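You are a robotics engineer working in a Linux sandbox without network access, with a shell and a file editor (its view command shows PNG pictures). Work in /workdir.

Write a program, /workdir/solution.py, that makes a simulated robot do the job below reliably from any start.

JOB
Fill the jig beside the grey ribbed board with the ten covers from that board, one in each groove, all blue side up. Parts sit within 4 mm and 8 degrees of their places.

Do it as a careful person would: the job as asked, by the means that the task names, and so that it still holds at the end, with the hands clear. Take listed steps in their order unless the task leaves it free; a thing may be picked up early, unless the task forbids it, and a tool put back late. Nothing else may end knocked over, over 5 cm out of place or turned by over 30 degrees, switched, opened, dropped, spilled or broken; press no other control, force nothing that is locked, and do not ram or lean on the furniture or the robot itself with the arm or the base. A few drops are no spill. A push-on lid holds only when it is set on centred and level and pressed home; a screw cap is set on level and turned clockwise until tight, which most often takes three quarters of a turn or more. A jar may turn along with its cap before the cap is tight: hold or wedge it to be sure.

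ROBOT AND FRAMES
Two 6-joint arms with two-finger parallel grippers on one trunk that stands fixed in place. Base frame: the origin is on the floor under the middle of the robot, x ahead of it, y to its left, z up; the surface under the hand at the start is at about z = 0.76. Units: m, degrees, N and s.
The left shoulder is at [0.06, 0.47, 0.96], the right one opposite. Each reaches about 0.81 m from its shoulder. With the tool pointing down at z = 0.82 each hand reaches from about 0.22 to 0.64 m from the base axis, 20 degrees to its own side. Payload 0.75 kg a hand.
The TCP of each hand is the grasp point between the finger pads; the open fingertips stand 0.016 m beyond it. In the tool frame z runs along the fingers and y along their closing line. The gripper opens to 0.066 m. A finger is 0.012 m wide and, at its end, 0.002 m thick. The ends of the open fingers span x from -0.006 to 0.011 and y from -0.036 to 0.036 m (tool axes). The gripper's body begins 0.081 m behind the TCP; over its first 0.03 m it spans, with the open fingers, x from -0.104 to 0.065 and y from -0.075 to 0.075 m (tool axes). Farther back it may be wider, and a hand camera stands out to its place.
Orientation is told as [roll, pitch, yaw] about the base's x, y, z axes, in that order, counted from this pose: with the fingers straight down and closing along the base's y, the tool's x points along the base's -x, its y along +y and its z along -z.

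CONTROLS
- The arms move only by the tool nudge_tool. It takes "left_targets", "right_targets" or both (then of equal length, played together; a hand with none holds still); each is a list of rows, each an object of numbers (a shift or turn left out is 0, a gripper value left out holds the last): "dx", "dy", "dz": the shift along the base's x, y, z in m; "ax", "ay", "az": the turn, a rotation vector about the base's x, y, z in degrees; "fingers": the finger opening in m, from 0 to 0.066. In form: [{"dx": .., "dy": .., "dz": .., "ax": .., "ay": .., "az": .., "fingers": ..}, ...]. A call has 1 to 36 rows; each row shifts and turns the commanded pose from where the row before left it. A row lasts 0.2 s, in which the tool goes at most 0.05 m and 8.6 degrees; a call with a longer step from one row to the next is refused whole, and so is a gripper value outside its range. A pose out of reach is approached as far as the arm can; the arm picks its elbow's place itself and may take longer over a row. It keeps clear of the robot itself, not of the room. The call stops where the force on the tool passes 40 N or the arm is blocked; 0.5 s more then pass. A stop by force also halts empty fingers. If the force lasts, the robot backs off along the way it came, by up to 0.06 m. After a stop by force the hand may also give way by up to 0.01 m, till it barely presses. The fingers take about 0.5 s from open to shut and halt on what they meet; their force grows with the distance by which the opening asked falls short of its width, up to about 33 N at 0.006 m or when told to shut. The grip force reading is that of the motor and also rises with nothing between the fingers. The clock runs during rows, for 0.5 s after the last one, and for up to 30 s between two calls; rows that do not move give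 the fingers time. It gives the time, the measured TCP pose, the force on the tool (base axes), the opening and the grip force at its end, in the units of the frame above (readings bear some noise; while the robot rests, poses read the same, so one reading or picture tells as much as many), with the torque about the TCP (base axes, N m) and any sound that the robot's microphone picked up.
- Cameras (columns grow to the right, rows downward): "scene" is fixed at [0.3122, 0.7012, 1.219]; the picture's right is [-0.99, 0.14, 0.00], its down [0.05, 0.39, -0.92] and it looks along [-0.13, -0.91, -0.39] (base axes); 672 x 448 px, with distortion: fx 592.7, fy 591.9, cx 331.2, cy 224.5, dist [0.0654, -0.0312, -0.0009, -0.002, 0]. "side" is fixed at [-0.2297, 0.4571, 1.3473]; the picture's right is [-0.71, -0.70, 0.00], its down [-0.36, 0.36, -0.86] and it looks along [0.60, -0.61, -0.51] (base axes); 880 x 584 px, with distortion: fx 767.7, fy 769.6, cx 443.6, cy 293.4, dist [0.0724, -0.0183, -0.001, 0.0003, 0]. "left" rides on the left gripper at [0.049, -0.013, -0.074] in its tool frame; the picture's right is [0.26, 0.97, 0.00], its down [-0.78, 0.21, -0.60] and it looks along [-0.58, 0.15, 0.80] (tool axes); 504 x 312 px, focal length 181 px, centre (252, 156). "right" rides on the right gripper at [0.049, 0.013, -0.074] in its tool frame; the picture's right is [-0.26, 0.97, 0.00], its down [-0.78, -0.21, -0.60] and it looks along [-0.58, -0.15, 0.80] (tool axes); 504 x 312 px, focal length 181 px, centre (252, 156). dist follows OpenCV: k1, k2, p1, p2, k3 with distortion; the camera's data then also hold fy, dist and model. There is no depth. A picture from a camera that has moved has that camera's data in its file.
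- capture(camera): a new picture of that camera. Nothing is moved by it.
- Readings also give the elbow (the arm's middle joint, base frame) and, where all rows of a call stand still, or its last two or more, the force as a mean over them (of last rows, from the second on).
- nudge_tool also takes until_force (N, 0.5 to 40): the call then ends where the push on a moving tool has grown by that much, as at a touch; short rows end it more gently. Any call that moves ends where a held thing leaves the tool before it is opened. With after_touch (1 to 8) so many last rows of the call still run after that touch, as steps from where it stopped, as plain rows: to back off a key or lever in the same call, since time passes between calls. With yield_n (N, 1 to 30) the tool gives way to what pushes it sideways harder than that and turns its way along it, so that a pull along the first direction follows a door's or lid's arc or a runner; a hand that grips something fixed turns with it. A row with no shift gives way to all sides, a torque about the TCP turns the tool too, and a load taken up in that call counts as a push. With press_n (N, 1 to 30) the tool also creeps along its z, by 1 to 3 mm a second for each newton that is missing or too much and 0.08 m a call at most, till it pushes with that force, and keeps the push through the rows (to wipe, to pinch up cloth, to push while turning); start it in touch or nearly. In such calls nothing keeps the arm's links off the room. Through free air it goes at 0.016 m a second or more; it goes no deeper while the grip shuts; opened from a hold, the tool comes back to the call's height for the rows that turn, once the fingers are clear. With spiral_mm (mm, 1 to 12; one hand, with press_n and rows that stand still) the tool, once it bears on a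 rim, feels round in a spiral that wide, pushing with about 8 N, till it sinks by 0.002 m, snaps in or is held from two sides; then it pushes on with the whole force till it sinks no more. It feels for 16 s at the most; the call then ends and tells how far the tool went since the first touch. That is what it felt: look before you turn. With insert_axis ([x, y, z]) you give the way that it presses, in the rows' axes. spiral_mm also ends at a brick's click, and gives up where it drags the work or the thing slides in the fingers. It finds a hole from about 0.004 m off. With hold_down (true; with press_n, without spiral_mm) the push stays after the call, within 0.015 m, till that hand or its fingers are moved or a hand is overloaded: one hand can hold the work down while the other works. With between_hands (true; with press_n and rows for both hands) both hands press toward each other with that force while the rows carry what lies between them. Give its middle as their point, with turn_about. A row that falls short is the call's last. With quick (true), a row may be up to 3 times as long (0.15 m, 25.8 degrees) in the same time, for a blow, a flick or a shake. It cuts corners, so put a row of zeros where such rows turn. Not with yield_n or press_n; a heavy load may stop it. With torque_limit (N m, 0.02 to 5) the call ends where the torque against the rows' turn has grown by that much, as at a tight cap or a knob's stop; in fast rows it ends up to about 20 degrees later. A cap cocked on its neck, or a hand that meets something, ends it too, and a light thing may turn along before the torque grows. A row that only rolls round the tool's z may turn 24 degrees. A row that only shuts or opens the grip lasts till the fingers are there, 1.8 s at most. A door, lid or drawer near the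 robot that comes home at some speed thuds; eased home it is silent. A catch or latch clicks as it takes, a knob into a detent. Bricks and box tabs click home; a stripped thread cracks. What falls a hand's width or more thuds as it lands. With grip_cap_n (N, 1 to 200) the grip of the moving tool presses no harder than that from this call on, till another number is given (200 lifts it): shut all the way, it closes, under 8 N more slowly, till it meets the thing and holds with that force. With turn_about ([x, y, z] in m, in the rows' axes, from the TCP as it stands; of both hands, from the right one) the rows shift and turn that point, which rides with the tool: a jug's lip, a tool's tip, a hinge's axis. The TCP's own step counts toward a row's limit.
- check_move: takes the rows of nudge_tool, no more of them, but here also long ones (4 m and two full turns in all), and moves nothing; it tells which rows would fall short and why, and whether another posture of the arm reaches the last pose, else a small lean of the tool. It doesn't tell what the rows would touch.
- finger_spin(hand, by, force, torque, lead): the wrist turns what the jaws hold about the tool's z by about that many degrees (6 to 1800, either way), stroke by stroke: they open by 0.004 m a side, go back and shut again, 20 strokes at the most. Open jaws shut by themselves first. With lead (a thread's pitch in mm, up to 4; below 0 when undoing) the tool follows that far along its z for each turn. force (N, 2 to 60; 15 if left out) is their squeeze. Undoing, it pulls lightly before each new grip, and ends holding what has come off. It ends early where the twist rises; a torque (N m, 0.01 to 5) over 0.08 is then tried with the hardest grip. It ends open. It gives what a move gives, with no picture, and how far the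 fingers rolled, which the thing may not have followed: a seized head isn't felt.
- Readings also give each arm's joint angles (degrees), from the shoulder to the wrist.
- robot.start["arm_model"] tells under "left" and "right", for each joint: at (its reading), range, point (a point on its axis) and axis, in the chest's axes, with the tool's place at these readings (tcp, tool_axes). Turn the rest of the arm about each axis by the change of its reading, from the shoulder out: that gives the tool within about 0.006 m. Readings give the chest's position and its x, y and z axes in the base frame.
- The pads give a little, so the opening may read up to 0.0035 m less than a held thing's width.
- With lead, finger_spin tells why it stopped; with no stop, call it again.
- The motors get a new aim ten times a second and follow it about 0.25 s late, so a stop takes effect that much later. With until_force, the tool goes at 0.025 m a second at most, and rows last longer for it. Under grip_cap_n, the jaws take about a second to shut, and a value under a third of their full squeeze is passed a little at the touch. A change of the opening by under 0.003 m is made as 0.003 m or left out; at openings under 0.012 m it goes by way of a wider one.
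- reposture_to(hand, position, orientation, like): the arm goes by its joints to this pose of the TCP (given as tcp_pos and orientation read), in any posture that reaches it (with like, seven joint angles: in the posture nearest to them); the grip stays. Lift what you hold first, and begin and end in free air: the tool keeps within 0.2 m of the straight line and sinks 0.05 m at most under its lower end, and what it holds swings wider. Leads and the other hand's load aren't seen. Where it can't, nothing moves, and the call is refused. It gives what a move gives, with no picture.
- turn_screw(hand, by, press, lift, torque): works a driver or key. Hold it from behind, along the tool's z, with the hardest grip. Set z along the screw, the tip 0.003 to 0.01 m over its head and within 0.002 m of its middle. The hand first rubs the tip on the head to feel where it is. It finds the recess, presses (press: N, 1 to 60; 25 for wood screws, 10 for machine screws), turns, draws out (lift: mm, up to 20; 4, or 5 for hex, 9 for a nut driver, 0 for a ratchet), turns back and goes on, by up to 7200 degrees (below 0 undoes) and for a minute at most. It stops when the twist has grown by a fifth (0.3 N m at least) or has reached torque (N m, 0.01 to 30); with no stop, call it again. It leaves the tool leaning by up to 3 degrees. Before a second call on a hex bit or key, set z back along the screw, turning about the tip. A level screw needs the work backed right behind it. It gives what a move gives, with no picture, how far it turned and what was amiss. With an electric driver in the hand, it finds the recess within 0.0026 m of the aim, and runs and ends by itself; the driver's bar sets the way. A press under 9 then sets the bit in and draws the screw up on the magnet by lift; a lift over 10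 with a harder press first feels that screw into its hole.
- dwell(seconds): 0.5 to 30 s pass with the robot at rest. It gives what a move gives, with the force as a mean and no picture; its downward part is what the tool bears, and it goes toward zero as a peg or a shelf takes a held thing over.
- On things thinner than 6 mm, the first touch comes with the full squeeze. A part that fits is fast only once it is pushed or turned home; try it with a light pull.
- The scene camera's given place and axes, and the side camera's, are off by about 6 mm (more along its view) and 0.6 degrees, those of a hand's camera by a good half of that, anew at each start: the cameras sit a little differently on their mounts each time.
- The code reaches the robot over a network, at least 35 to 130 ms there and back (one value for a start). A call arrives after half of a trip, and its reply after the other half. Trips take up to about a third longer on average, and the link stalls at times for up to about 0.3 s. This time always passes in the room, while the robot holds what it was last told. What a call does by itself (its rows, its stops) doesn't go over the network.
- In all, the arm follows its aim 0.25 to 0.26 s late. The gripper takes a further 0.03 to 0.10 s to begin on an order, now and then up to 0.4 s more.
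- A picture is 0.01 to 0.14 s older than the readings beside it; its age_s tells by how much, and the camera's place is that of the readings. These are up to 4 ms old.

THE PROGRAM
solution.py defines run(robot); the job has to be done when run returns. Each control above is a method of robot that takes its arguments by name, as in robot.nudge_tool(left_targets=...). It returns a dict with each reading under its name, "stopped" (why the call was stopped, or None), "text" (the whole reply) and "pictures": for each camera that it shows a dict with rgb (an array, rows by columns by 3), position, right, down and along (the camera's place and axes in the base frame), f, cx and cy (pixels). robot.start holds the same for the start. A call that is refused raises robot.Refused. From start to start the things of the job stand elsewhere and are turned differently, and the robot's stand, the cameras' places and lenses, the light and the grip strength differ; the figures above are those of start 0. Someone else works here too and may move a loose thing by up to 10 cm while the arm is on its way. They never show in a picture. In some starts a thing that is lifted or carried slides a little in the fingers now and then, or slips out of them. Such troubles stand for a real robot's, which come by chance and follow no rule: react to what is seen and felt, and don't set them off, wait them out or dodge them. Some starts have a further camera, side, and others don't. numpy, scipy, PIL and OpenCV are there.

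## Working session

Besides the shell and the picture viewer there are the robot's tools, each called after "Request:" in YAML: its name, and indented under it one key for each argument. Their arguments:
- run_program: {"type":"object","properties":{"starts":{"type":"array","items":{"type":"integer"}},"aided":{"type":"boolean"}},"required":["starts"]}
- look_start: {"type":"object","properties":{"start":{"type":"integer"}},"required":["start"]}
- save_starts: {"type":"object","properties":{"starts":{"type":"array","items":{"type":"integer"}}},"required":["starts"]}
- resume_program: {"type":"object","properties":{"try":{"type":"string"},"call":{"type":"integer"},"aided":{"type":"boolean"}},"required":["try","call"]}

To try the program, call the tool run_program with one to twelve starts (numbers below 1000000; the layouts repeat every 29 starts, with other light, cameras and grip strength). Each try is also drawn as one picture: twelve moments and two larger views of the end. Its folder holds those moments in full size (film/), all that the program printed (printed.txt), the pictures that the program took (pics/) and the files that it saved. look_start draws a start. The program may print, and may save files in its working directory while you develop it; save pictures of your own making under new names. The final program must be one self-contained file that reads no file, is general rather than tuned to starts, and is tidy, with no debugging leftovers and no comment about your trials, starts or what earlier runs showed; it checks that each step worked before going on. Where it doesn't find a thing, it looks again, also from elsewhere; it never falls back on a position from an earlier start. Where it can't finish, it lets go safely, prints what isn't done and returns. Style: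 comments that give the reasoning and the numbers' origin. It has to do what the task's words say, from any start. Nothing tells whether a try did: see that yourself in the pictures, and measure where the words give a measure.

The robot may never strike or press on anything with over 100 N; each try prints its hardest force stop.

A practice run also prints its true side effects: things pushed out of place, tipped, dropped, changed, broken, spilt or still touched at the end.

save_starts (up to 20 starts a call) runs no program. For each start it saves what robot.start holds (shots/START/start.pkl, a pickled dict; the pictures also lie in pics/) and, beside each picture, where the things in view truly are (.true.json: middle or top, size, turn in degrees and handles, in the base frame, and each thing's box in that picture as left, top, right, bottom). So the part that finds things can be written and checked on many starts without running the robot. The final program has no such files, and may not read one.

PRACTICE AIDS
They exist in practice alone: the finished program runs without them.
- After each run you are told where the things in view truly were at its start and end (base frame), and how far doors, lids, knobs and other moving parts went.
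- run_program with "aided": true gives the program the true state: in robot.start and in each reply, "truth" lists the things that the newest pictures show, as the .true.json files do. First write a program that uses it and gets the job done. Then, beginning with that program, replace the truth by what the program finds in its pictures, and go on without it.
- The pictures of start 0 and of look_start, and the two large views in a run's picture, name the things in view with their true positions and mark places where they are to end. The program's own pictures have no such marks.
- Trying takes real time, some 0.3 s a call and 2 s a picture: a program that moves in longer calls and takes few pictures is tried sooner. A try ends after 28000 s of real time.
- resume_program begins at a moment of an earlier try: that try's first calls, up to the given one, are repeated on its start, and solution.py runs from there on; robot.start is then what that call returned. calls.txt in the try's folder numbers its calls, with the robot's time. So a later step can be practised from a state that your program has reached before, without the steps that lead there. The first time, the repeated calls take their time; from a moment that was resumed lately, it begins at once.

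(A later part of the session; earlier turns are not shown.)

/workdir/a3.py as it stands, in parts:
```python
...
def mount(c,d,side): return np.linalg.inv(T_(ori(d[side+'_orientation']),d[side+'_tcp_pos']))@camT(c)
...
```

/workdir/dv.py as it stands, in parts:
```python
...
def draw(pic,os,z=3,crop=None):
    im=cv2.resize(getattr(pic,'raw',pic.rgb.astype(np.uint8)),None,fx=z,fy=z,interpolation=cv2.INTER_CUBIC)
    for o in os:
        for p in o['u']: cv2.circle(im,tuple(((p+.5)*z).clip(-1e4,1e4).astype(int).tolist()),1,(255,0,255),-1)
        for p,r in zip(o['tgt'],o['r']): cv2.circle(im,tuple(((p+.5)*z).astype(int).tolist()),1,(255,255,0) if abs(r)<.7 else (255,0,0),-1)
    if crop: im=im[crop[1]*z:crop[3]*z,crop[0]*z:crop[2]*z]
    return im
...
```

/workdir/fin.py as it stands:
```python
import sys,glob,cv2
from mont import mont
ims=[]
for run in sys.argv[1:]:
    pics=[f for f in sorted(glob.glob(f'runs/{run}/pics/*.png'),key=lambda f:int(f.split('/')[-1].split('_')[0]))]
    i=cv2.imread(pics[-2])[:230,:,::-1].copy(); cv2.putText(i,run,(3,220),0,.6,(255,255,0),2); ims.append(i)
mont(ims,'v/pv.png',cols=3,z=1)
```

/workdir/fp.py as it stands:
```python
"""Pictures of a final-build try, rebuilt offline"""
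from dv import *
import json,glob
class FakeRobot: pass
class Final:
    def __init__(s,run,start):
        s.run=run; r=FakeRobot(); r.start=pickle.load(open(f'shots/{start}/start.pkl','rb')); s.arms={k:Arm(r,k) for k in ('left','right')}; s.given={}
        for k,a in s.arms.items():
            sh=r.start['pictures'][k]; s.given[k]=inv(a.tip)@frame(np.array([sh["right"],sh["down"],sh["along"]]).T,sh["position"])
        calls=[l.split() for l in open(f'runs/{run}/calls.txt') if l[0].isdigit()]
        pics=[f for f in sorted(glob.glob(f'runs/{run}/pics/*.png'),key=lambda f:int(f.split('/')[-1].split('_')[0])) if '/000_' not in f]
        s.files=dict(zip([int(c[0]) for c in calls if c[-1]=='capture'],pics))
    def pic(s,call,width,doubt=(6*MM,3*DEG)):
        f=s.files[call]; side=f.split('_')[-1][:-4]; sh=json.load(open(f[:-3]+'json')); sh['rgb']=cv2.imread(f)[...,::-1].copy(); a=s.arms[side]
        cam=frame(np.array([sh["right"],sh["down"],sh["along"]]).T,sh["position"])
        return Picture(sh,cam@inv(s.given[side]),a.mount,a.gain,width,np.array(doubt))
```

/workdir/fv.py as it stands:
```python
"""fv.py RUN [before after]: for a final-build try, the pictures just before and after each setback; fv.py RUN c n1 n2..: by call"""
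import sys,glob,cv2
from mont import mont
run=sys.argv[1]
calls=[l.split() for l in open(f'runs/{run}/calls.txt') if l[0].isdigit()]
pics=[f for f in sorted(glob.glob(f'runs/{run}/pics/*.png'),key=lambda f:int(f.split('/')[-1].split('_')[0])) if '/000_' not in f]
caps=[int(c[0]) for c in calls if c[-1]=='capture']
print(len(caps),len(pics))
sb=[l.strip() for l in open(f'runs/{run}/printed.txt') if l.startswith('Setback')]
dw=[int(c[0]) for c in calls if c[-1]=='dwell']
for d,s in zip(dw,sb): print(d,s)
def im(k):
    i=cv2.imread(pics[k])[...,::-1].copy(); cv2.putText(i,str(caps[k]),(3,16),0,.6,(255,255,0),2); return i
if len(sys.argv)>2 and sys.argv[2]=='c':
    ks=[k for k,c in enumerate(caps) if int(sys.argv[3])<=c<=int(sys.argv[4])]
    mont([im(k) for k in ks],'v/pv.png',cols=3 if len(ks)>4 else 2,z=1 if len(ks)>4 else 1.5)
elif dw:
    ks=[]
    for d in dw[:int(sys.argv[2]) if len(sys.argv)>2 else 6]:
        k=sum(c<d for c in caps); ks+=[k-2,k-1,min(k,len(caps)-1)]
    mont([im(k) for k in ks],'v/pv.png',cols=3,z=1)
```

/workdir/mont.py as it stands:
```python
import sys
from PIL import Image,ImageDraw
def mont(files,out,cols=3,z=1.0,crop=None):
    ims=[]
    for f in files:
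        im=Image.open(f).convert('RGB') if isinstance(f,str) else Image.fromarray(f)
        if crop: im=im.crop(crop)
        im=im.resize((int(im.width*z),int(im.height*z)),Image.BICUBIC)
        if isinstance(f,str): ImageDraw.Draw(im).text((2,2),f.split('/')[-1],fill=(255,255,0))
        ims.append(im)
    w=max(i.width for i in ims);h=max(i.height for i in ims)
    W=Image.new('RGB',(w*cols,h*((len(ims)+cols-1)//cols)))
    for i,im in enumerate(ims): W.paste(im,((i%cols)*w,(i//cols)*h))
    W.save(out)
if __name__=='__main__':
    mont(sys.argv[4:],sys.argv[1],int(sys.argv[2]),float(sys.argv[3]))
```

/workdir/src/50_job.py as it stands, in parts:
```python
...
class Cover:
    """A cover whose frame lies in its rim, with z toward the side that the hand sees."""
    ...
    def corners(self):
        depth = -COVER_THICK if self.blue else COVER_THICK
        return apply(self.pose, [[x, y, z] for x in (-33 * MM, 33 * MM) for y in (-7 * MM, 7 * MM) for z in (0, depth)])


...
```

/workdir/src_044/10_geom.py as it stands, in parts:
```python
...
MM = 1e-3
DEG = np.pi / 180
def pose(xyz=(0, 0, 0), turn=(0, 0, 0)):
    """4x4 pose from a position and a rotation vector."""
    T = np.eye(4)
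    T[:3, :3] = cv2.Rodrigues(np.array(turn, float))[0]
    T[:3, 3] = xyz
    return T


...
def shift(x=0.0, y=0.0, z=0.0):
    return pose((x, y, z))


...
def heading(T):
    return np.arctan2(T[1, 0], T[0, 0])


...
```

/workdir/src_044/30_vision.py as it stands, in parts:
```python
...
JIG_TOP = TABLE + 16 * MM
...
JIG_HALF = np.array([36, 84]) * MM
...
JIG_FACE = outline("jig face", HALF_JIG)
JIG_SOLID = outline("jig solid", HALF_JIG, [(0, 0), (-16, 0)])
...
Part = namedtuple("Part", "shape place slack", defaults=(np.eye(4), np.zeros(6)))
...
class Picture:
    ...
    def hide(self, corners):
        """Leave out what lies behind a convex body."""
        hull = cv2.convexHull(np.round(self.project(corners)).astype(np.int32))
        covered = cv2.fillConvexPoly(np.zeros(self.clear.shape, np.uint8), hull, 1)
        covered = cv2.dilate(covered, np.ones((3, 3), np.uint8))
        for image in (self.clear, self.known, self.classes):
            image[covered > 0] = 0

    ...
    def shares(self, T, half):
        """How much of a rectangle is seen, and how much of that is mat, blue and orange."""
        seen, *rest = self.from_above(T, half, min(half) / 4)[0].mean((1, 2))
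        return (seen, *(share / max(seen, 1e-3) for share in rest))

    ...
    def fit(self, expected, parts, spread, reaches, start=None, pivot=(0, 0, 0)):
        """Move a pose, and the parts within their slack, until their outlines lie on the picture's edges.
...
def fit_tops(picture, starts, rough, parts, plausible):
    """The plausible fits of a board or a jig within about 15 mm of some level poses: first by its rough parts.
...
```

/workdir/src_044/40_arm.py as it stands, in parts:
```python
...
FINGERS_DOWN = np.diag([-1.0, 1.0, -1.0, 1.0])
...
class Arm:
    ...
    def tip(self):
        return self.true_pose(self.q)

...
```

View /workdir/v/pv.png

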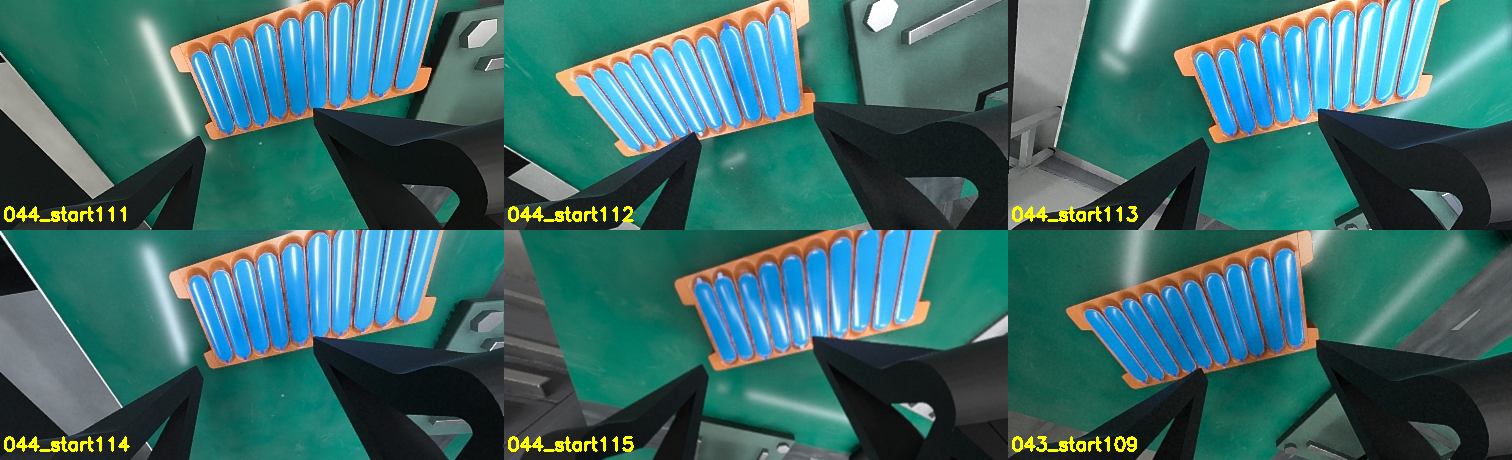

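View /workdir/runs/044_start115/film.png

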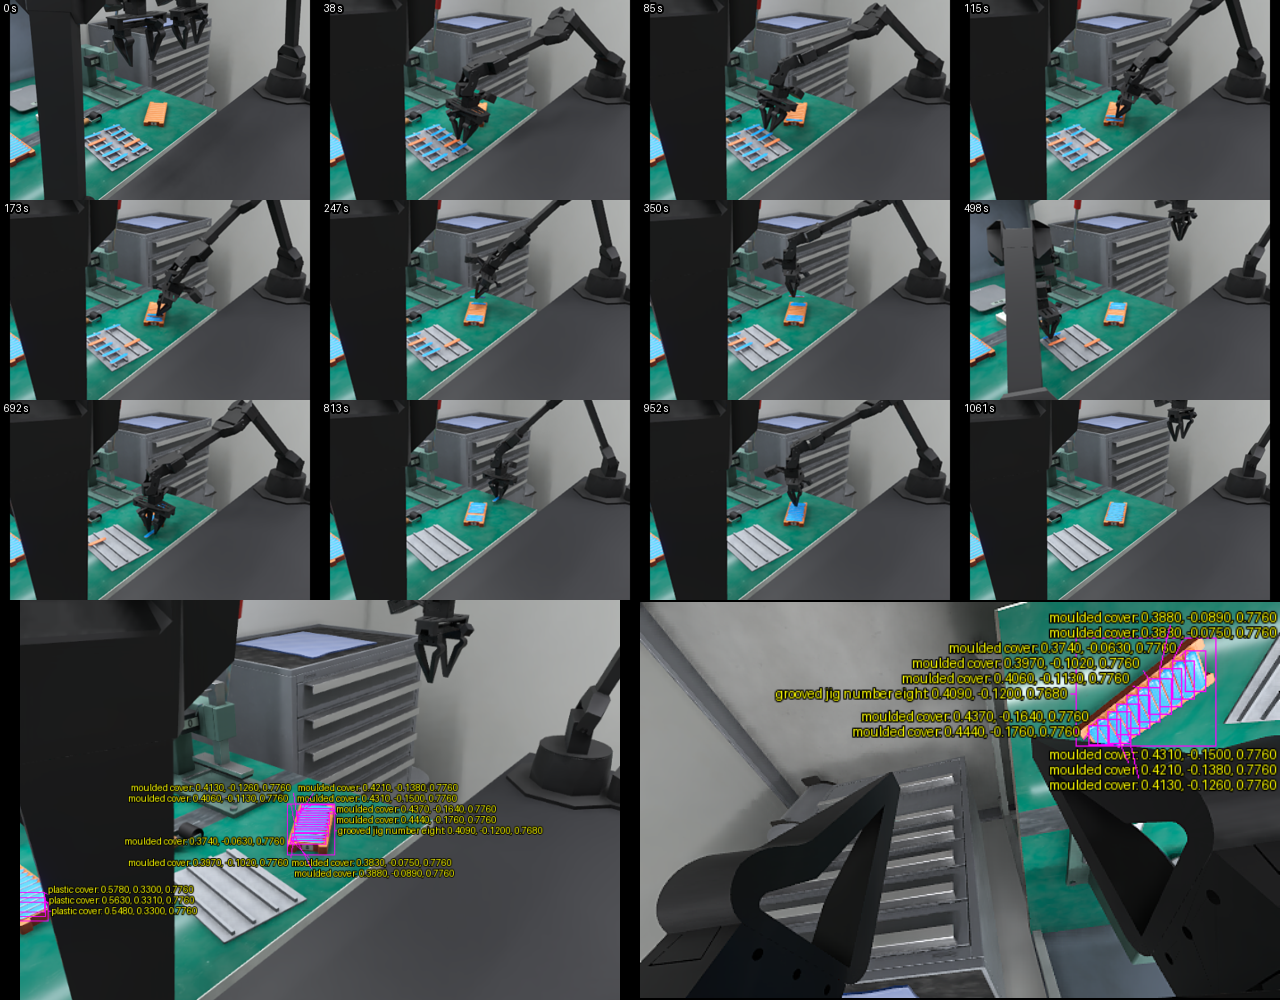

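Request:
run_program:
  starts: [116,117,118,119,120,121,122]

```text
start 116: the program ran to its end; ended at 784 s after 332 calls; force stops 0; side effects: none; picture: runs/045_start116/film.png
truly, at the start (base frame, m): grooved jig number eight middle [0.349, -0.108, 0.768], turned 84.0 degrees; moulded cover middle [0.268, 0.124, 0.773], turned -97.0 degrees; moulded cover middle [0.254, 0.051, 0.773], turned -96.0 degrees; moulded cover middle [0.307, 0.117, 0.773], turned -103.0 degrees; moulded cover middle [0.292, 0.042, 0.773], turned -100.0 degrees; moulded cover middle [0.345, 0.112, 0.773], turned -99.0 degrees; moulded cover middle [0.33, 0.034, 0.773], turned -96.0 degrees; moulded cover middle [0.383, 0.104, 0.773], turned -102.0 degrees; moulded cover middle [0.368, 0.027, 0.773], turned -94.0 degrees; moulded cover middle [0.421, 0.094, 0.773], turned -107.0 degrees; moulded cover middle [0.406, 0.019, 0.773], turned -106.0 degrees; ribbed board middle [0.338, 0.073, 0.765], turned -101.0 degrees; hand roller middle [0.51, 0.063, 0.772], turned -90.0 degrees; roller wheel middle [0.51, 0.0, 0.775], turned to 0.4 degrees (shut 0.0, open 360.0); plastic cover middle [0.498, 0.28, 0.776], turned -90.0 degrees; plastic cover middle [0.513, 0.281, 0.776], turned -90.0 degrees
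truly, at the end (base frame, m): grooved jig number eight middle [0.349, -0.108, 0.768], turned 84.0 degrees; moulded cover middle [0.341, -0.107, 0.776], turned -96.0 degrees; moulded cover middle [0.283, -0.1, 0.776], turned -95.0 degrees; moulded cover middle [0.356, -0.108, 0.776], turned -96.0 degrees; moulded cover middle [0.401, -0.113, 0.776], turned -96.0 degrees; moulded cover middle [0.371, -0.109, 0.776], turned -95.0 degrees; moulded cover middle [0.298, -0.105, 0.776], turned -96.0 degrees; moulded cover middle [0.416, -0.115, 0.776], turned -96.0 degrees; moulded cover middle [0.312, -0.103, 0.776], turned -96.0 degrees; moulded cover middle [0.386, -0.11, 0.776], turned -96.0 degrees; moulded cover middle [0.327, -0.105, 0.776], turned -96.0 degrees; plastic cover middle [0.499, 0.444, 0.776], turned -94.0 degrees; plastic cover middle [0.498, 0.28, 0.776], turned -90.0 degrees; plastic cover middle [0.513, 0.442, 0.776], turned -94.0 degrees; press lever middle [0.609, -0.22, 1.078], turned to -0.0 degrees (shut 0.0, open 80.0); plastic cover middle [0.513, 0.281, 0.776], turned -90.0 degrees
truly, parts that move: roller wheel turns from 0 (shut) to 360 (open) degrees: 0.4 at the start, 0.4 to 0.4 on the way, 0.4 at the end; press lever turns from 0 (shut) to 80 (open) degrees: -0 at the start, -0 to -0 on the way, -0 at the end; press ram slides from 0 (shut) to 28 (open) mm: 0 at the start, 0 to 0 on the way, 0 at the end; plus-one key slides from 0 (shut) to 2 (open) mm: -0 at the start, -0 to -0 on the way, -0 at the end; clear key slides from 0 (shut) to 2 (open) mm: -0 at the start, -0 to -0 on the way, -0 at the end
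All ten covers lie in the jig, blue side up.

start 117: the program ran to its end; ended at 1034 s after 380 calls; force stops 0; side effects: none; picture: runs/045_start117/film.png
truly, at the start (base frame, m): grooved jig number eight middle [0.404, -0.209, 0.768], turned 165.0 degrees; moulded cover middle [0.329, 0.017, 0.773], turned -84.0 degrees; moulded cover middle [0.332, -0.057, 0.773], turned -83.0 degrees; moulded cover middle [0.368, 0.02, 0.773], turned -90.0 degrees; moulded cover middle [0.371, -0.057, 0.773], turned -86.0 degrees; moulded cover middle [0.407, 0.023, 0.773], turned -86.0 degrees; moulded cover middle [0.41, -0.056, 0.773], turned -82.0 degrees; moulded cover middle [0.446, 0.025, 0.773], turned -88.0 degrees; moulded cover middle [0.449, -0.054, 0.773], turned -81.0 degrees; moulded cover middle [0.485, 0.024, 0.773], turned -94.0 degrees; moulded cover middle [0.488, -0.053, 0.773], turned -92.0 degrees; ribbed board middle [0.408, -0.016, 0.765], turned -87.0 degrees; hand roller middle [0.56, 0.012, 0.772], turned -90.0 degrees; press lever middle [0.659, -0.27, 1.078], turned to -0.0 degrees (shut 0.0, open 80.0); roller wheel middle [0.56, -0.05, 0.775], turned to 0.4 degrees (shut 0.0, open 360.0); plastic cover middle [0.548, 0.23, 0.776], turned -90.0 degrees
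truly, at the end (base frame, m): grooved jig number eight middle [0.404, -0.209, 0.768], turned 165.0 degrees; moulded cover middle [0.395, -0.245, 0.776], turned 164.0 degrees; moulded cover middle [0.387, -0.273, 0.776], turned 165.0 degrees; moulded cover middle [0.403, -0.216, 0.776], turned 165.0 degrees; moulded cover middle [0.421, -0.145, 0.776], turned 165.0 degrees; moulded cover middle [0.409, -0.188, 0.776], turned 165.0 degrees; moulded cover middle [0.391, -0.259, 0.776], turned 165.0 degrees; moulded cover middle [0.418, -0.159, 0.776], turned 165.0 degrees; moulded cover middle [0.398, -0.231, 0.776], turned 165.0 degrees; moulded cover middle [0.414, -0.174, 0.776], turned 165.0 degrees; moulded cover middle [0.407, -0.202, 0.776], turned 165.0 degrees; plastic cover middle [0.549, 0.394, 0.776], turned -94.0 degrees; press lever middle [0.659, -0.27, 1.078], turned to -0.0 degrees (shut 0.0, open 80.0); plastic cover middle [0.563, 0.392, 0.776], turned -94.0 degrees; plastic cover middle [0.578, 0.391, 0.776], turned -94.0 degrees; plastic cover middle [0.593, 0.393, 0.776], turned -94.0 degrees
truly, parts that move: press lever turns from 0 (shut) to 80 (open) degrees: -0 at the start, -0 to -0 on the way, -0 at the end; roller wheel turns from 0 (shut) to 360 (open) degrees: 0.4 at the start, 0.4 to 0.4 on the way, 0.4 at the end; press ram slides from 0 (shut) to 28 (open) mm: 0 at the start, 0 to 0 on the way, 0 at the end; clear key slides from 0 (shut) to 2 (open) mm: -0 at the start, -0 to -0 on the way, -0 at the end; plus-one key slides from 0 (shut) to 2 (open) mm: -0 at the start, -0 to -0 on the way, -0 at the end
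Setback: the right hand has lost its cover.
All ten covers lie in the jig, blue side up.

start 118: the program ran to its end; ended at 1615 s after 640 calls; force stops 0; side effects: none; picture: runs/045_start118/film.png
truly, at the start (base frame, m): grooved jig number eight middle [0.38, -0.122, 0.768], turned 61.0 degrees; moulded cover middle [0.258, 0.105, 0.773], turned -95.0 degrees; moulded cover middle [0.246, 0.031, 0.773], turned -94.0 degrees; moulded cover middle [0.296, 0.099, 0.773], turned -101.0 degrees; moulded cover middle [0.285, 0.024, 0.773], turned -97.0 degrees; moulded cover middle [0.335, 0.095, 0.773], turned -97.0 degrees; moulded cover middle [0.323, 0.017, 0.773], turned -94.0 degrees; moulded cover middle [0.374, 0.089, 0.773], turned -100.0 degrees; moulded cover middle [0.362, 0.011, 0.773], turned -92.0 degrees; moulded cover middle [0.412, 0.081, 0.773], turned -105.0 degrees; moulded cover middle [0.4, 0.005, 0.773], turned -104.0 degrees; ribbed board middle [0.329, 0.056, 0.765], turned -99.0 degrees; hand roller middle [0.51, 0.063, 0.772], turned -90.0 degrees; plastic cover middle [0.498, 0.28, 0.776], turned -90.0 degrees; plastic cover middle [0.513, 0.281, 0.776], turned -90.0 degrees; roller wheel middle [0.51, 0.0, 0.775], turned to 0.4 degrees (shut 0.0, open 360.0)
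truly, at the end (base frame, m): grooved jig number eight middle [0.38, -0.122, 0.768], turned 61.0 degrees; moulded cover middle [0.347, -0.105, 0.776], turned -118.0 degrees; moulded cover middle [0.321, -0.09, 0.776], turned -119.0 degrees; moulded cover middle [0.361, -0.11, 0.776], turned -119.0 degrees; moulded cover middle [0.414, -0.138, 0.776], turned -119.0 degrees; moulded cover middle [0.374, -0.117, 0.776], turned -119.0 degrees; moulded cover middle [0.426, -0.146, 0.776], turned 61.0 degrees; moulded cover middle [0.4, -0.132, 0.776], turned 62.0 degrees; moulded cover middle [0.336, -0.095, 0.776], turned -120.0 degrees; moulded cover middle [0.387, -0.124, 0.776], turned -119.0 degrees; moulded cover middle [0.439, -0.152, 0.776], turned -119.0 degrees; plastic cover middle [0.498, 0.28, 0.776], turned -90.0 degrees; press lever middle [0.609, -0.22, 1.078], turned to -0.0 degrees (shut 0.0, open 80.0); plastic cover middle [0.513, 0.281, 0.776], turned -90.0 degrees; plastic cover middle [0.528, 0.281, 0.776], turned -90.0 degrees; plastic cover middle [0.543, 0.281, 0.776], turned -90.0 degrees
truly, parts that move: roller wheel turns from 0 (shut) to 360 (open) degrees: 0.4 at the start, 0.4 to 0.4 on the way, 0.4 at the end; clear key slides from 0 (shut) to 2 (open) mm: -0 at the start, -0 to -0 on the way, -0 at the end; plus-one key slides from 0 (shut) to 2 (open) mm: -0 at the start, -0 to -0 on the way, -0 at the end; press ram slides from 0 (shut) to 28 (open) mm: 0 at the start, 0 to 0 on the way, 0 at the end; press lever turns from 0 (shut) to 80 (open) degrees: -0 at the start, -0 to -0 on the way, -0 at the end
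Setback: the right hand has lost its cover.
Setback: the fingers don't close on a cover.
Setback: the cover has rolled on edge in the right hand.
Setback: the right hand has lost its cover.
Setback: something is in the way over a groove.
Setback: the right hand has lost its cover.
All ten covers lie in the jig, blue side up.

start 119: the program ran to its end; ended at 966 s after 391 calls; force stops 0; side effects: none; picture: runs/045_start119/film.png
truly, at the start (base frame, m): grooved jig number eight middle [0.369, -0.178, 0.768], turned 84.0 degrees; moulded cover middle [0.283, 0.142, 0.773], turned -94.0 degrees; moulded cover middle [0.273, 0.068, 0.773], turned -93.0 degrees; moulded cover middle [0.321, 0.138, 0.773], turned -100.0 degrees; moulded cover middle [0.311, 0.062, 0.773], turned -96.0 degrees; moulded cover middle [0.36, 0.135, 0.773], turned -96.0 degrees; moulded cover middle [0.35, 0.056, 0.773], turned -92.0 degrees; moulded cover middle [0.399, 0.129, 0.773], turned -98.0 degrees; moulded cover middle [0.389, 0.051, 0.773], turned -91.0 degrees; moulded cover middle [0.437, 0.122, 0.773], turned -104.0 degrees; moulded cover middle [0.427, 0.045, 0.773], turned -102.0 degrees; ribbed board middle [0.355, 0.095, 0.765], turned -97.0 degrees; hand roller middle [0.51, 0.063, 0.772], turned -90.0 degrees; roller wheel middle [0.51, 0.0, 0.775], turned to 0.4 degrees (shut 0.0, open 360.0); plastic cover middle [0.498, 0.28, 0.776], turned -90.0 degrees; plastic cover middle [0.513, 0.281, 0.776], turned -90.0 degrees
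truly, at the end (base frame, m): grooved jig number eight middle [0.369, -0.178, 0.768], turned 84.0 degrees; moulded cover middle [0.362, -0.175, 0.776], turned -95.0 degrees; moulded cover middle [0.303, -0.171, 0.776], turned -96.0 degrees; moulded cover middle [0.376, -0.178, 0.776], turned -95.0 degrees; moulded cover middle [0.421, -0.185, 0.776], turned -95.0 degrees; moulded cover middle [0.392, -0.178, 0.776], turned -96.0 degrees; moulded cover middle [0.318, -0.172, 0.776], turned -96.0 degrees; moulded cover middle [0.435, -0.185, 0.776], turned -95.0 degrees; moulded cover middle [0.333, -0.173, 0.776], turned -95.0 degrees; moulded cover middle [0.406, -0.181, 0.776], turned -95.0 degrees; moulded cover middle [0.347, -0.175, 0.776], turned -95.0 degrees; plastic cover middle [0.499, 0.444, 0.776], turned -94.0 degrees; plastic cover middle [0.513, 0.442, 0.776], turned -94.0 degrees; plastic cover middle [0.498, 0.28, 0.776], turned -90.0 degrees; press lever middle [0.609, -0.22, 1.078], turned to -0.0 degrees (shut 0.0, open 80.0); plastic cover middle [0.528, 0.441, 0.776], turned -94.0 degrees
truly, parts that move: roller wheel turns from 0 (shut) to 360 (open) degrees: 0.4 at the start, 0.4 to 0.4 on the way, 0.4 at the end; press lever turns from 0 (shut) to 80 (open) degrees: -0 at the start, -0 to -0 on the way, -0 at the end; press ram slides from 0 (shut) to 28 (open) mm: 0 at the start, 0 to 0 on the way, 0 at the end; clear key slides from 0 (shut) to 2 (open) mm: -0 at the start, -0 to -0 on the way, -0 at the end; plus-one key slides from 0 (shut) to 2 (open) mm: -0 at the start, -0 to -0 on the way, -0 at the end
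Setback: a cover may not lie level in its groove.
All ten covers lie in the jig, blue side up.

start 120: the program ran to its end; ended at 4317 s after 1814 calls; force stops 0; side effects: none; picture: runs/045_start120/film.png
truly, at the start (base frame, m): grooved jig number eight middle [0.37, -0.08, 0.768], turned -90.0 degrees; moulded cover middle [0.283, 0.103, 0.773], turned -91.0 degrees; moulded cover middle [0.277, 0.028, 0.773], turned -90.0 degrees; moulded cover middle [0.322, 0.1, 0.773], turned -97.0 degrees; moulded cover middle [0.316, 0.023, 0.773], turned -93.0 degrees; moulded cover middle [0.361, 0.099, 0.773], turned -93.0 degrees; moulded cover middle [0.355, 0.019, 0.773], turned -90.0 degrees; moulded cover middle [0.4, 0.095, 0.773], turned -96.0 degrees; moulded cover middle [0.394, 0.017, 0.773], turned -88.0 degrees; moulded cover middle [0.439, 0.09, 0.773], turned -101.0 degrees; moulded cover middle [0.432, 0.013, 0.773], turned -100.0 degrees; press lever middle [0.609, -0.22, 1.078], turned to -0.0 degrees (shut 0.0, open 80.0); press ram middle [0.62, -0.18, 0.875], slid to 0.0 (shut 0.0, open 0.028); ribbed board middle [0.358, 0.059, 0.765], turned -95.0 degrees; roller wheel middle [0.51, 0.0, 0.775], turned to 0.4 degrees (shut 0.0, open 360.0); hand roller middle [0.51, 0.062, 0.772], turned -90.0 degrees
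truly, at the end (base frame, m): grooved jig number eight middle [0.37, -0.079, 0.768], turned -89.0 degrees; moulded cover middle [0.349, -0.077, 0.776], turned -89.0 degrees; moulded cover middle [0.304, -0.079, 0.776], turned -89.0 degrees; moulded cover middle [0.363, -0.079, 0.776], turned -89.0 degrees; moulded cover middle [0.437, -0.079, 0.776], turned -89.0 degrees; moulded cover middle [0.378, -0.079, 0.776], turned -89.0 degrees; moulded cover middle [0.319, -0.079, 0.776], turned -89.0 degrees; moulded cover middle [0.422, -0.078, 0.776], turned -89.0 degrees; moulded cover middle [0.333, -0.08, 0.776], turned -89.0 degrees; moulded cover middle [0.407, -0.079, 0.776], turned -90.0 degrees; moulded cover middle [0.392, -0.078, 0.776], turned -90.0 degrees; plastic cover middle [0.499, 0.444, 0.776], turned -94.0 degrees; plastic cover middle [0.498, 0.28, 0.776], turned -90.0 degrees; plastic cover middle [0.513, 0.442, 0.776], turned -94.0 degrees; press lever middle [0.609, -0.22, 1.078], turned to -0.0 degrees (shut 0.0, open 80.0); plastic cover middle [0.513, 0.281, 0.776], turned -90.0 degrees
truly, parts that move: press lever turns from 0 (shut) to 80 (open) degrees: -0 at the start, -0 to -0 on the way, -0 at the end; press ram slides from 0 (shut) to 28 (open) mm: 0 at the start, 0 to 0 on the way, 0 at the end; roller wheel turns from 0 (shut) to 360 (open) degrees: 0.4 at the start, 0.4 to 0.4 on the way, 0.4 at the end; clear key slides from 0 (shut) to 2 (open) mm: -0 at the start, -0 to -0 on the way, -0 at the end; plus-one key slides from 0 (shut) to 2 (open) mm: -0 at the start, -0 to -0 on the way, -0 at the end
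Setback: the jig isn't where it was.
Setback: the jig isn't where it was.
Setback: the jig isn't where it was.
Setback: the jig isn't where it was.
Setback: the jig isn't where it was.
Setback: the jig isn't where it was.
Setback: the jig isn't where it was.
Setback: the jig isn't where it was.
Setback: the jig isn't where it was.
Setback: the jig isn't where it was.
Setback: the jig isn't where it was.
Setback: the jig isn't where it was.
Setback: the jig isn't where it was.
Setback: the jig isn't where it was.
Setback: the jig isn't where it was.
Setback: the jig isn't where it was.
Setback: the jig isn't where it was.
Setback: the jig isn't where it was.
Setback: the jig isn't where it was.
Setback: the jig isn't where it was.
Setback: the jig isn't where it was.
Setback: the jig isn't where it was.
Setback: the jig isn't where it was.
Setback: the jig isn't where it was.
Setback: the jig isn't where it was.
Setback: the jig isn't where it was.
Setback: the jig isn't where it was.
Setback: the jig isn't where it was.
Setback: the jig isn't where it was.
Setback: the jig isn't where it was.
Setback: the jig isn't where it was.
Setback: the jig isn't where it was.
Setback: the cover isn't to be seen in the other hand.
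All ten covers lie in the jig, blue side up.

start 121: the program ran to its end; ended at 919 s after 379 calls; force stops 0; side effects: none; picture: runs/045_start121/film.png
truly, at the start (base frame, m): grooved jig number eight middle [0.35, -0.16, 0.768], turned 110.0 degrees; moulded cover middle [0.282, 0.142, 0.773], turned -92.0 degrees; moulded cover middle [0.275, 0.068, 0.773], turned -91.0 degrees; moulded cover middle [0.321, 0.139, 0.773], turned -97.0 degrees; moulded cover middle [0.314, 0.062, 0.773], turned -94.0 degrees; moulded cover middle [0.36, 0.137, 0.773], turned -94.0 degrees; moulded cover middle [0.352, 0.058, 0.773], turned -90.0 degrees; moulded cover middle [0.398, 0.134, 0.773], turned -96.0 degrees; moulded cover middle [0.391, 0.055, 0.773], turned -89.0 degrees; moulded cover middle [0.437, 0.128, 0.773], turned -101.0 degrees; moulded cover middle [0.43, 0.051, 0.773], turned -100.0 degrees; ribbed board middle [0.356, 0.098, 0.765], turned -95.0 degrees; press lever middle [0.609, -0.22, 1.078], turned to -0.0 degrees (shut 0.0, open 80.0); press ram middle [0.62, -0.18, 0.875], slid to 0.0 (shut 0.0, open 0.028); roller wheel middle [0.51, 0.0, 0.775], turned to 0.4 degrees (shut 0.0, open 360.0); hand roller middle [0.51, 0.062, 0.772], turned -90.0 degrees
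truly, at the end (base frame, m): grooved jig number eight middle [0.35, -0.16, 0.768], turned 110.0 degrees; moulded cover middle [0.343, -0.16, 0.776], turned -70.0 degrees; moulded cover middle [0.287, -0.183, 0.776], turned -70.0 degrees; moulded cover middle [0.357, -0.157, 0.776], turned -70.0 degrees; moulded cover middle [0.413, -0.138, 0.776], turned -70.0 degrees; moulded cover middle [0.371, -0.154, 0.776], turned -69.0 degrees; moulded cover middle [0.303, -0.18, 0.776], turned -69.0 degrees; moulded cover middle [0.4, -0.143, 0.776], turned -70.0 degrees; moulded cover middle [0.316, -0.174, 0.776], turned -69.0 degrees; moulded cover middle [0.385, -0.147, 0.776], turned 110.0 degrees; moulded cover middle [0.33, -0.168, 0.776], turned -69.0 degrees; plastic cover middle [0.499, 0.444, 0.776], turned -94.0 degrees; plastic cover middle [0.513, 0.442, 0.776], turned -94.0 degrees; plastic cover middle [0.498, 0.28, 0.776], turned -90.0 degrees; press lever middle [0.609, -0.22, 1.078], turned to -0.0 degrees (shut 0.0, open 80.0); plastic cover middle [0.528, 0.441, 0.776], turned -94.0 degrees
truly, parts that move: press lever turns from 0 (shut) to 80 (open) degrees: -0 at the start, -0 to -0 on the way, -0 at the end; press ram slides from 0 (shut) to 28 (open) mm: 0 at the start, 0 to 0 on the way, 0 at the end; roller wheel turns from 0 (shut) to 360 (open) degrees: 0.4 at the start, 0.4 to 0.4 on the way, 0.4 at the end; clear key slides from 0 (shut) to 2 (open) mm: -0 at the start, -0 to -0 on the way, -0 at the end; plus-one key slides from 0 (shut) to 2 (open) mm: -0 at the start, -0 to -0 on the way, -0 at the end
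Setback: a cover may not lie level in its groove.
All ten covers lie in the jig, blue side up.

start 122: the program ran to its end; ended at 932 s after 373 calls; force stops 0; side effects: none; picture: runs/045_start122/film.png
truly, at the start (base frame, m): grooved jig number eight middle [0.315, -0.113, 0.768], turned -51.0 degrees; moulded cover middle [0.293, 0.115, 0.773], turned -86.0 degrees; moulded cover middle [0.293, 0.041, 0.773], turned -85.0 degrees; moulded cover middle [0.332, 0.116, 0.773], turned -91.0 degrees; moulded cover middle [0.333, 0.04, 0.773], turned -88.0 degrees; moulded cover middle [0.371, 0.119, 0.773], turned -88.0 degrees; moulded cover middle [0.372, 0.039, 0.773], turned -84.0 degrees; moulded cover middle [0.41, 0.119, 0.773], turned -90.0 degrees; moulded cover middle [0.411, 0.04, 0.773], turned -83.0 degrees; moulded cover middle [0.449, 0.117, 0.773], turned -95.0 degrees; moulded cover middle [0.45, 0.04, 0.773], turned -94.0 degrees; press lever middle [0.609, -0.22, 1.078], turned to -0.0 degrees (shut 0.0, open 80.0); press ram middle [0.62, -0.18, 0.875], slid to 0.0 (shut 0.0, open 0.028); ribbed board middle [0.371, 0.079, 0.765], turned -89.0 degrees; plastic cover middle [0.498, 0.28, 0.776], turned -90.0 degrees; hand roller middle [0.51, 0.062, 0.772], turned -90.0 degrees
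truly, at the end (base frame, m): grooved jig number eight middle [0.315, -0.113, 0.768], turned -51.0 degrees; moulded cover middle [0.367, -0.072, 0.776], turned -51.0 degrees; moulded cover middle [0.264, -0.156, 0.776], turned -52.0 degrees; moulded cover middle [0.357, -0.083, 0.776], turned -51.0 degrees; moulded cover middle [0.31, -0.118, 0.776], turned -51.0 degrees; moulded cover middle [0.344, -0.089, 0.776], turned -51.0 degrees; moulded cover middle [0.275, -0.147, 0.776], turned -51.0 degrees; moulded cover middle [0.321, -0.108, 0.776], turned -51.0 degrees; moulded cover middle [0.286, -0.136, 0.776], turned -51.0 degrees; moulded cover middle [0.332, -0.099, 0.776], turned -51.0 degrees; moulded cover middle [0.297, -0.127, 0.776], turned -51.0 degrees; plastic cover middle [0.499, 0.444, 0.776], turned -94.0 degrees; plastic cover middle [0.513, 0.442, 0.776], turned -94.0 degrees; plastic cover middle [0.498, 0.28, 0.776], turned -90.0 degrees; press lever middle [0.609, -0.22, 1.078], turned to -0.0 degrees (shut 0.0, open 80.0); plastic cover middle [0.513, 0.281, 0.776], turned -90.0 degrees
truly, parts that move: press lever turns from 0 (shut) to 80 (open) degrees: -0 at the start, -0 to -0 on the way, -0 at the end; press ram slides from 0 (shut) to 28 (open) mm: 0 at the start, 0 to 0 on the way, 0 at the end; roller wheel turns from 0 (shut) to 360 (open) degrees: 0.4 at the start, 0.4 to 0.4 on the way, 0.4 at the end; clear key slides from 0 (shut) to 2 (open) mm: -0 at the start, -0 to -0 on the way, -0 at the end; plus-one key slides from 0 (shut) to 2 (open) mm: -0 at the start, -0 to -0 on the way, -0 at the end
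Setback: the cover has rolled on edge in the right hand.
All ten covers lie in the jig, blue side up.
```

```bash
cd /workdir; cp solution.py solution_044.py; python3 fin.py 045_start1{16,17,18,19,20,21,22}; cp v/pv.png v/fin.png; python3 fv.py 045_start120 4 | awk '{printf "%s ",$1}'
```

```text
521 25 70 117 163 202 245 288 334 373 418 457 501 546 588 630 680 723 764 810 853 896 939 985 1026 1070 1107 1151 1193 1232 1272 1312 1351 1572 
```

View /workdir/v/fin.png

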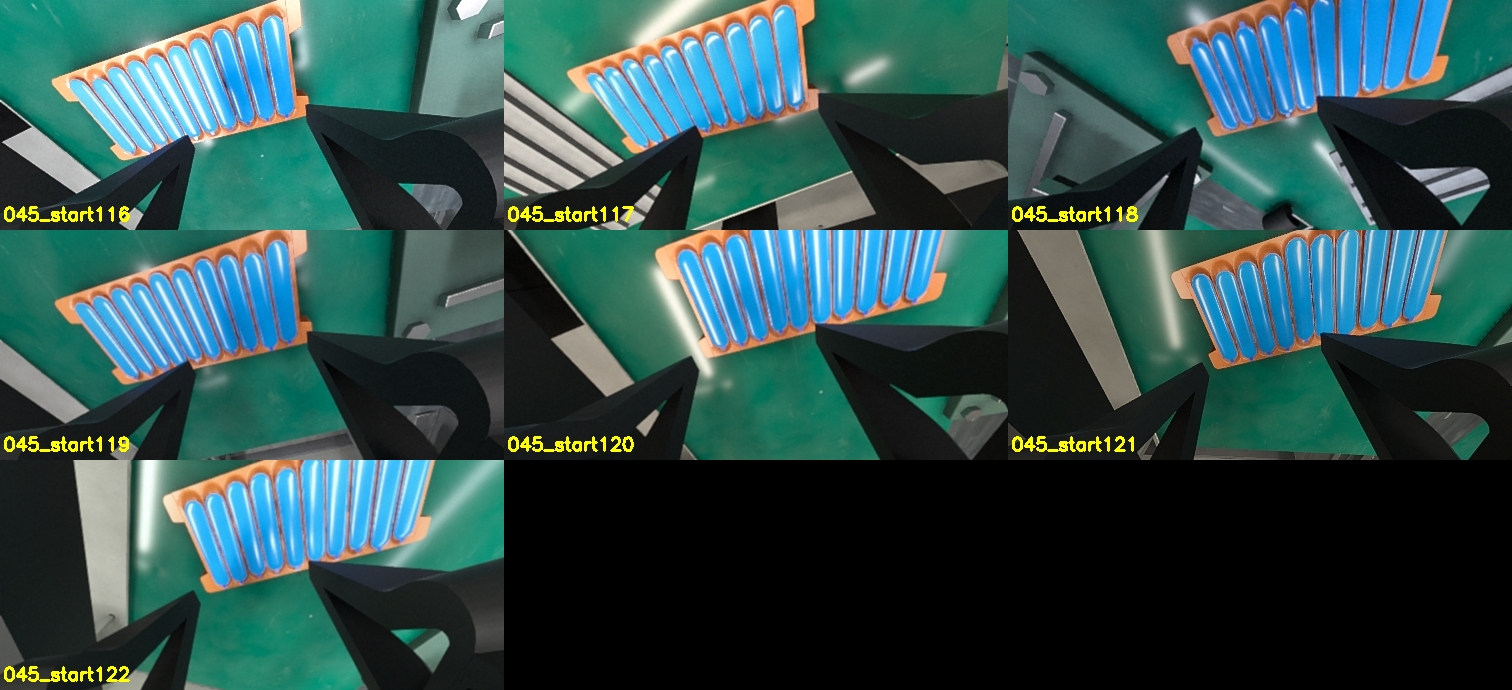

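View /workdir/v/pv.png

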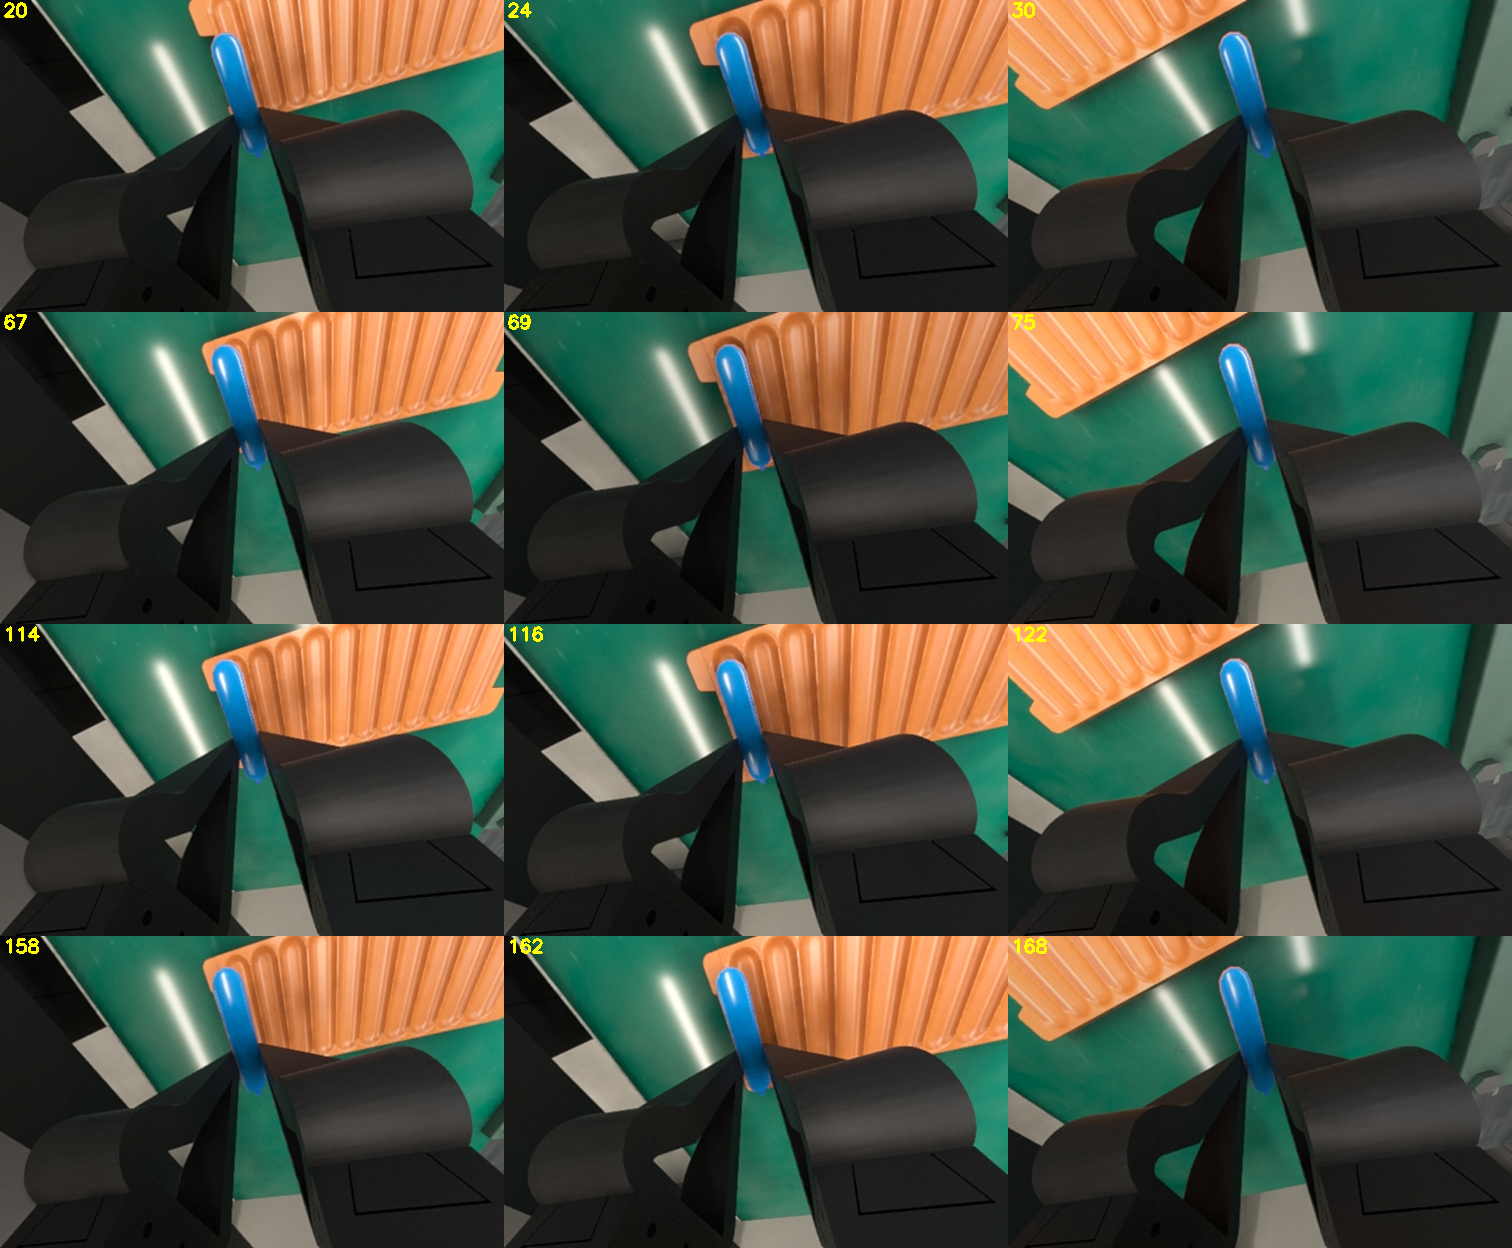

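Request:
save_starts:
  starts: [120,118]

```text
shots/120: start.pkl, pics/000_scene.true.json, pics/000_right.true.json, pics/000_left.true.json, pics/000_side.true.json
shots/118: start.pkl, pics/000_scene.true.json, pics/000_right.true.json, pics/000_left.true.json, pics/000_side.true.json
```

```bash
cd /workdir && cat > n9.py <<'E'
from fp import *
import dv
F=Final('045_start120',120)
for k,a in F.arms.items(): print(k,a.mount[:3,3]/MM,F.given[k][:3,3]/MM)
os=[]
for call in (20,24,67,69,114,116,158,162,201,244):
    if call not in F.files: continue
    p=F.pic(call,.012)
    H=Rm=FINGERS_DOWN@shift(-9*MM,0,2.5*MM); p.hide(Cover(p.tip@H,True).corners())
    jig=pose((.37,-.08,JIG_TOP),(0,0,-90*DEG))
    fs=fit_tops(p,[jig@shift(x*MM,y*MM) for x in (-8,0,8) for y in (-8,0,8)],[Part(JIG_SOLID)],[Part(JIG_FACE)],lambda f:True)
    f=max(fs,key=lambda f:f.count); print(call,f.pose[:3,3]/MM,round(heading(f.pose)/DEG,1),f.count,round(f.share,2),f.doubt/U,np.array(p.shares(f.pose, JIG_HALF - [2 * MM, 9 * MM])))
    p.fit(f.pose,[Part(JIG_FACE)],np.full(6,1e-5),(2,)); os.append(draw(p,[p.debug],2,(160,0,504,180)))
mont(os[:6],'v/pv.png',cols=2,z=1)
E
python3 n9.py
```

```text
left [ 39.85 -10.09 -88.7 ] [ 46.73 -13.45 -88.92]
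right [ 40.26  12.42 -88.42] [ 45.78  12.46 -90.58]
20 [370.4  -71.37 775.94] -83.8 60 0.91 [2.62 1.02 4.19 1.84 2.34 0.89] [0.58 0.   0.   1.  ]
24 [371.15 -68.16 780.04] -82.5 30 0.97 [0.13 1.05 1.85 0.94 2.81 0.48] [0.46 0.   0.   1.  ]
67 [372.24 -70.24 779.05] -82.8 50 0.94 [0.45 0.5  0.9  0.43 0.84 0.13] [0.66 0.   0.   0.99]
69 [369.02 -68.78 776.16] -82.8 46 0.98 [0.19 0.46 1.55 0.9  1.5  0.29] [0.49 0.02 0.   0.96]
114 [372.37 -70.05 778.54] -82.8 53 0.96 [0.37 0.62 1.24 0.59 0.68 0.12] [0.68 0.   0.   0.98]
116 [368.88 -68.94 776.07] -82.8 43 0.98 [0.25 0.49 1.38 1.   1.61 0.37] [0.5  0.02 0.   0.97]
158 [363.58 -70.72 779.24] -82.6 54 0.78 [0.97 2.09 0.98 0.69 1.91 0.38] [0.66 0.05 0.   0.95]
162 [369.17 -68.33 779.07] -82.6 28 0.97 [0.36 0.97 1.71 1.19 2.9  0.74] [0.45 0.   0.   1.  ]
201 [371.37 -68.67 779.68] -82.6 34 1.0 [0.11 1.01 1.67 0.47 2.73 0.32] [0.44 0.   0.   1.  ]
244 [371.8  -68.22 780.69] -82.4 35 1.0 [0.13 0.98 1.71 0.5  2.74 0.36] [0.46 0.   0.   1.  ]
```

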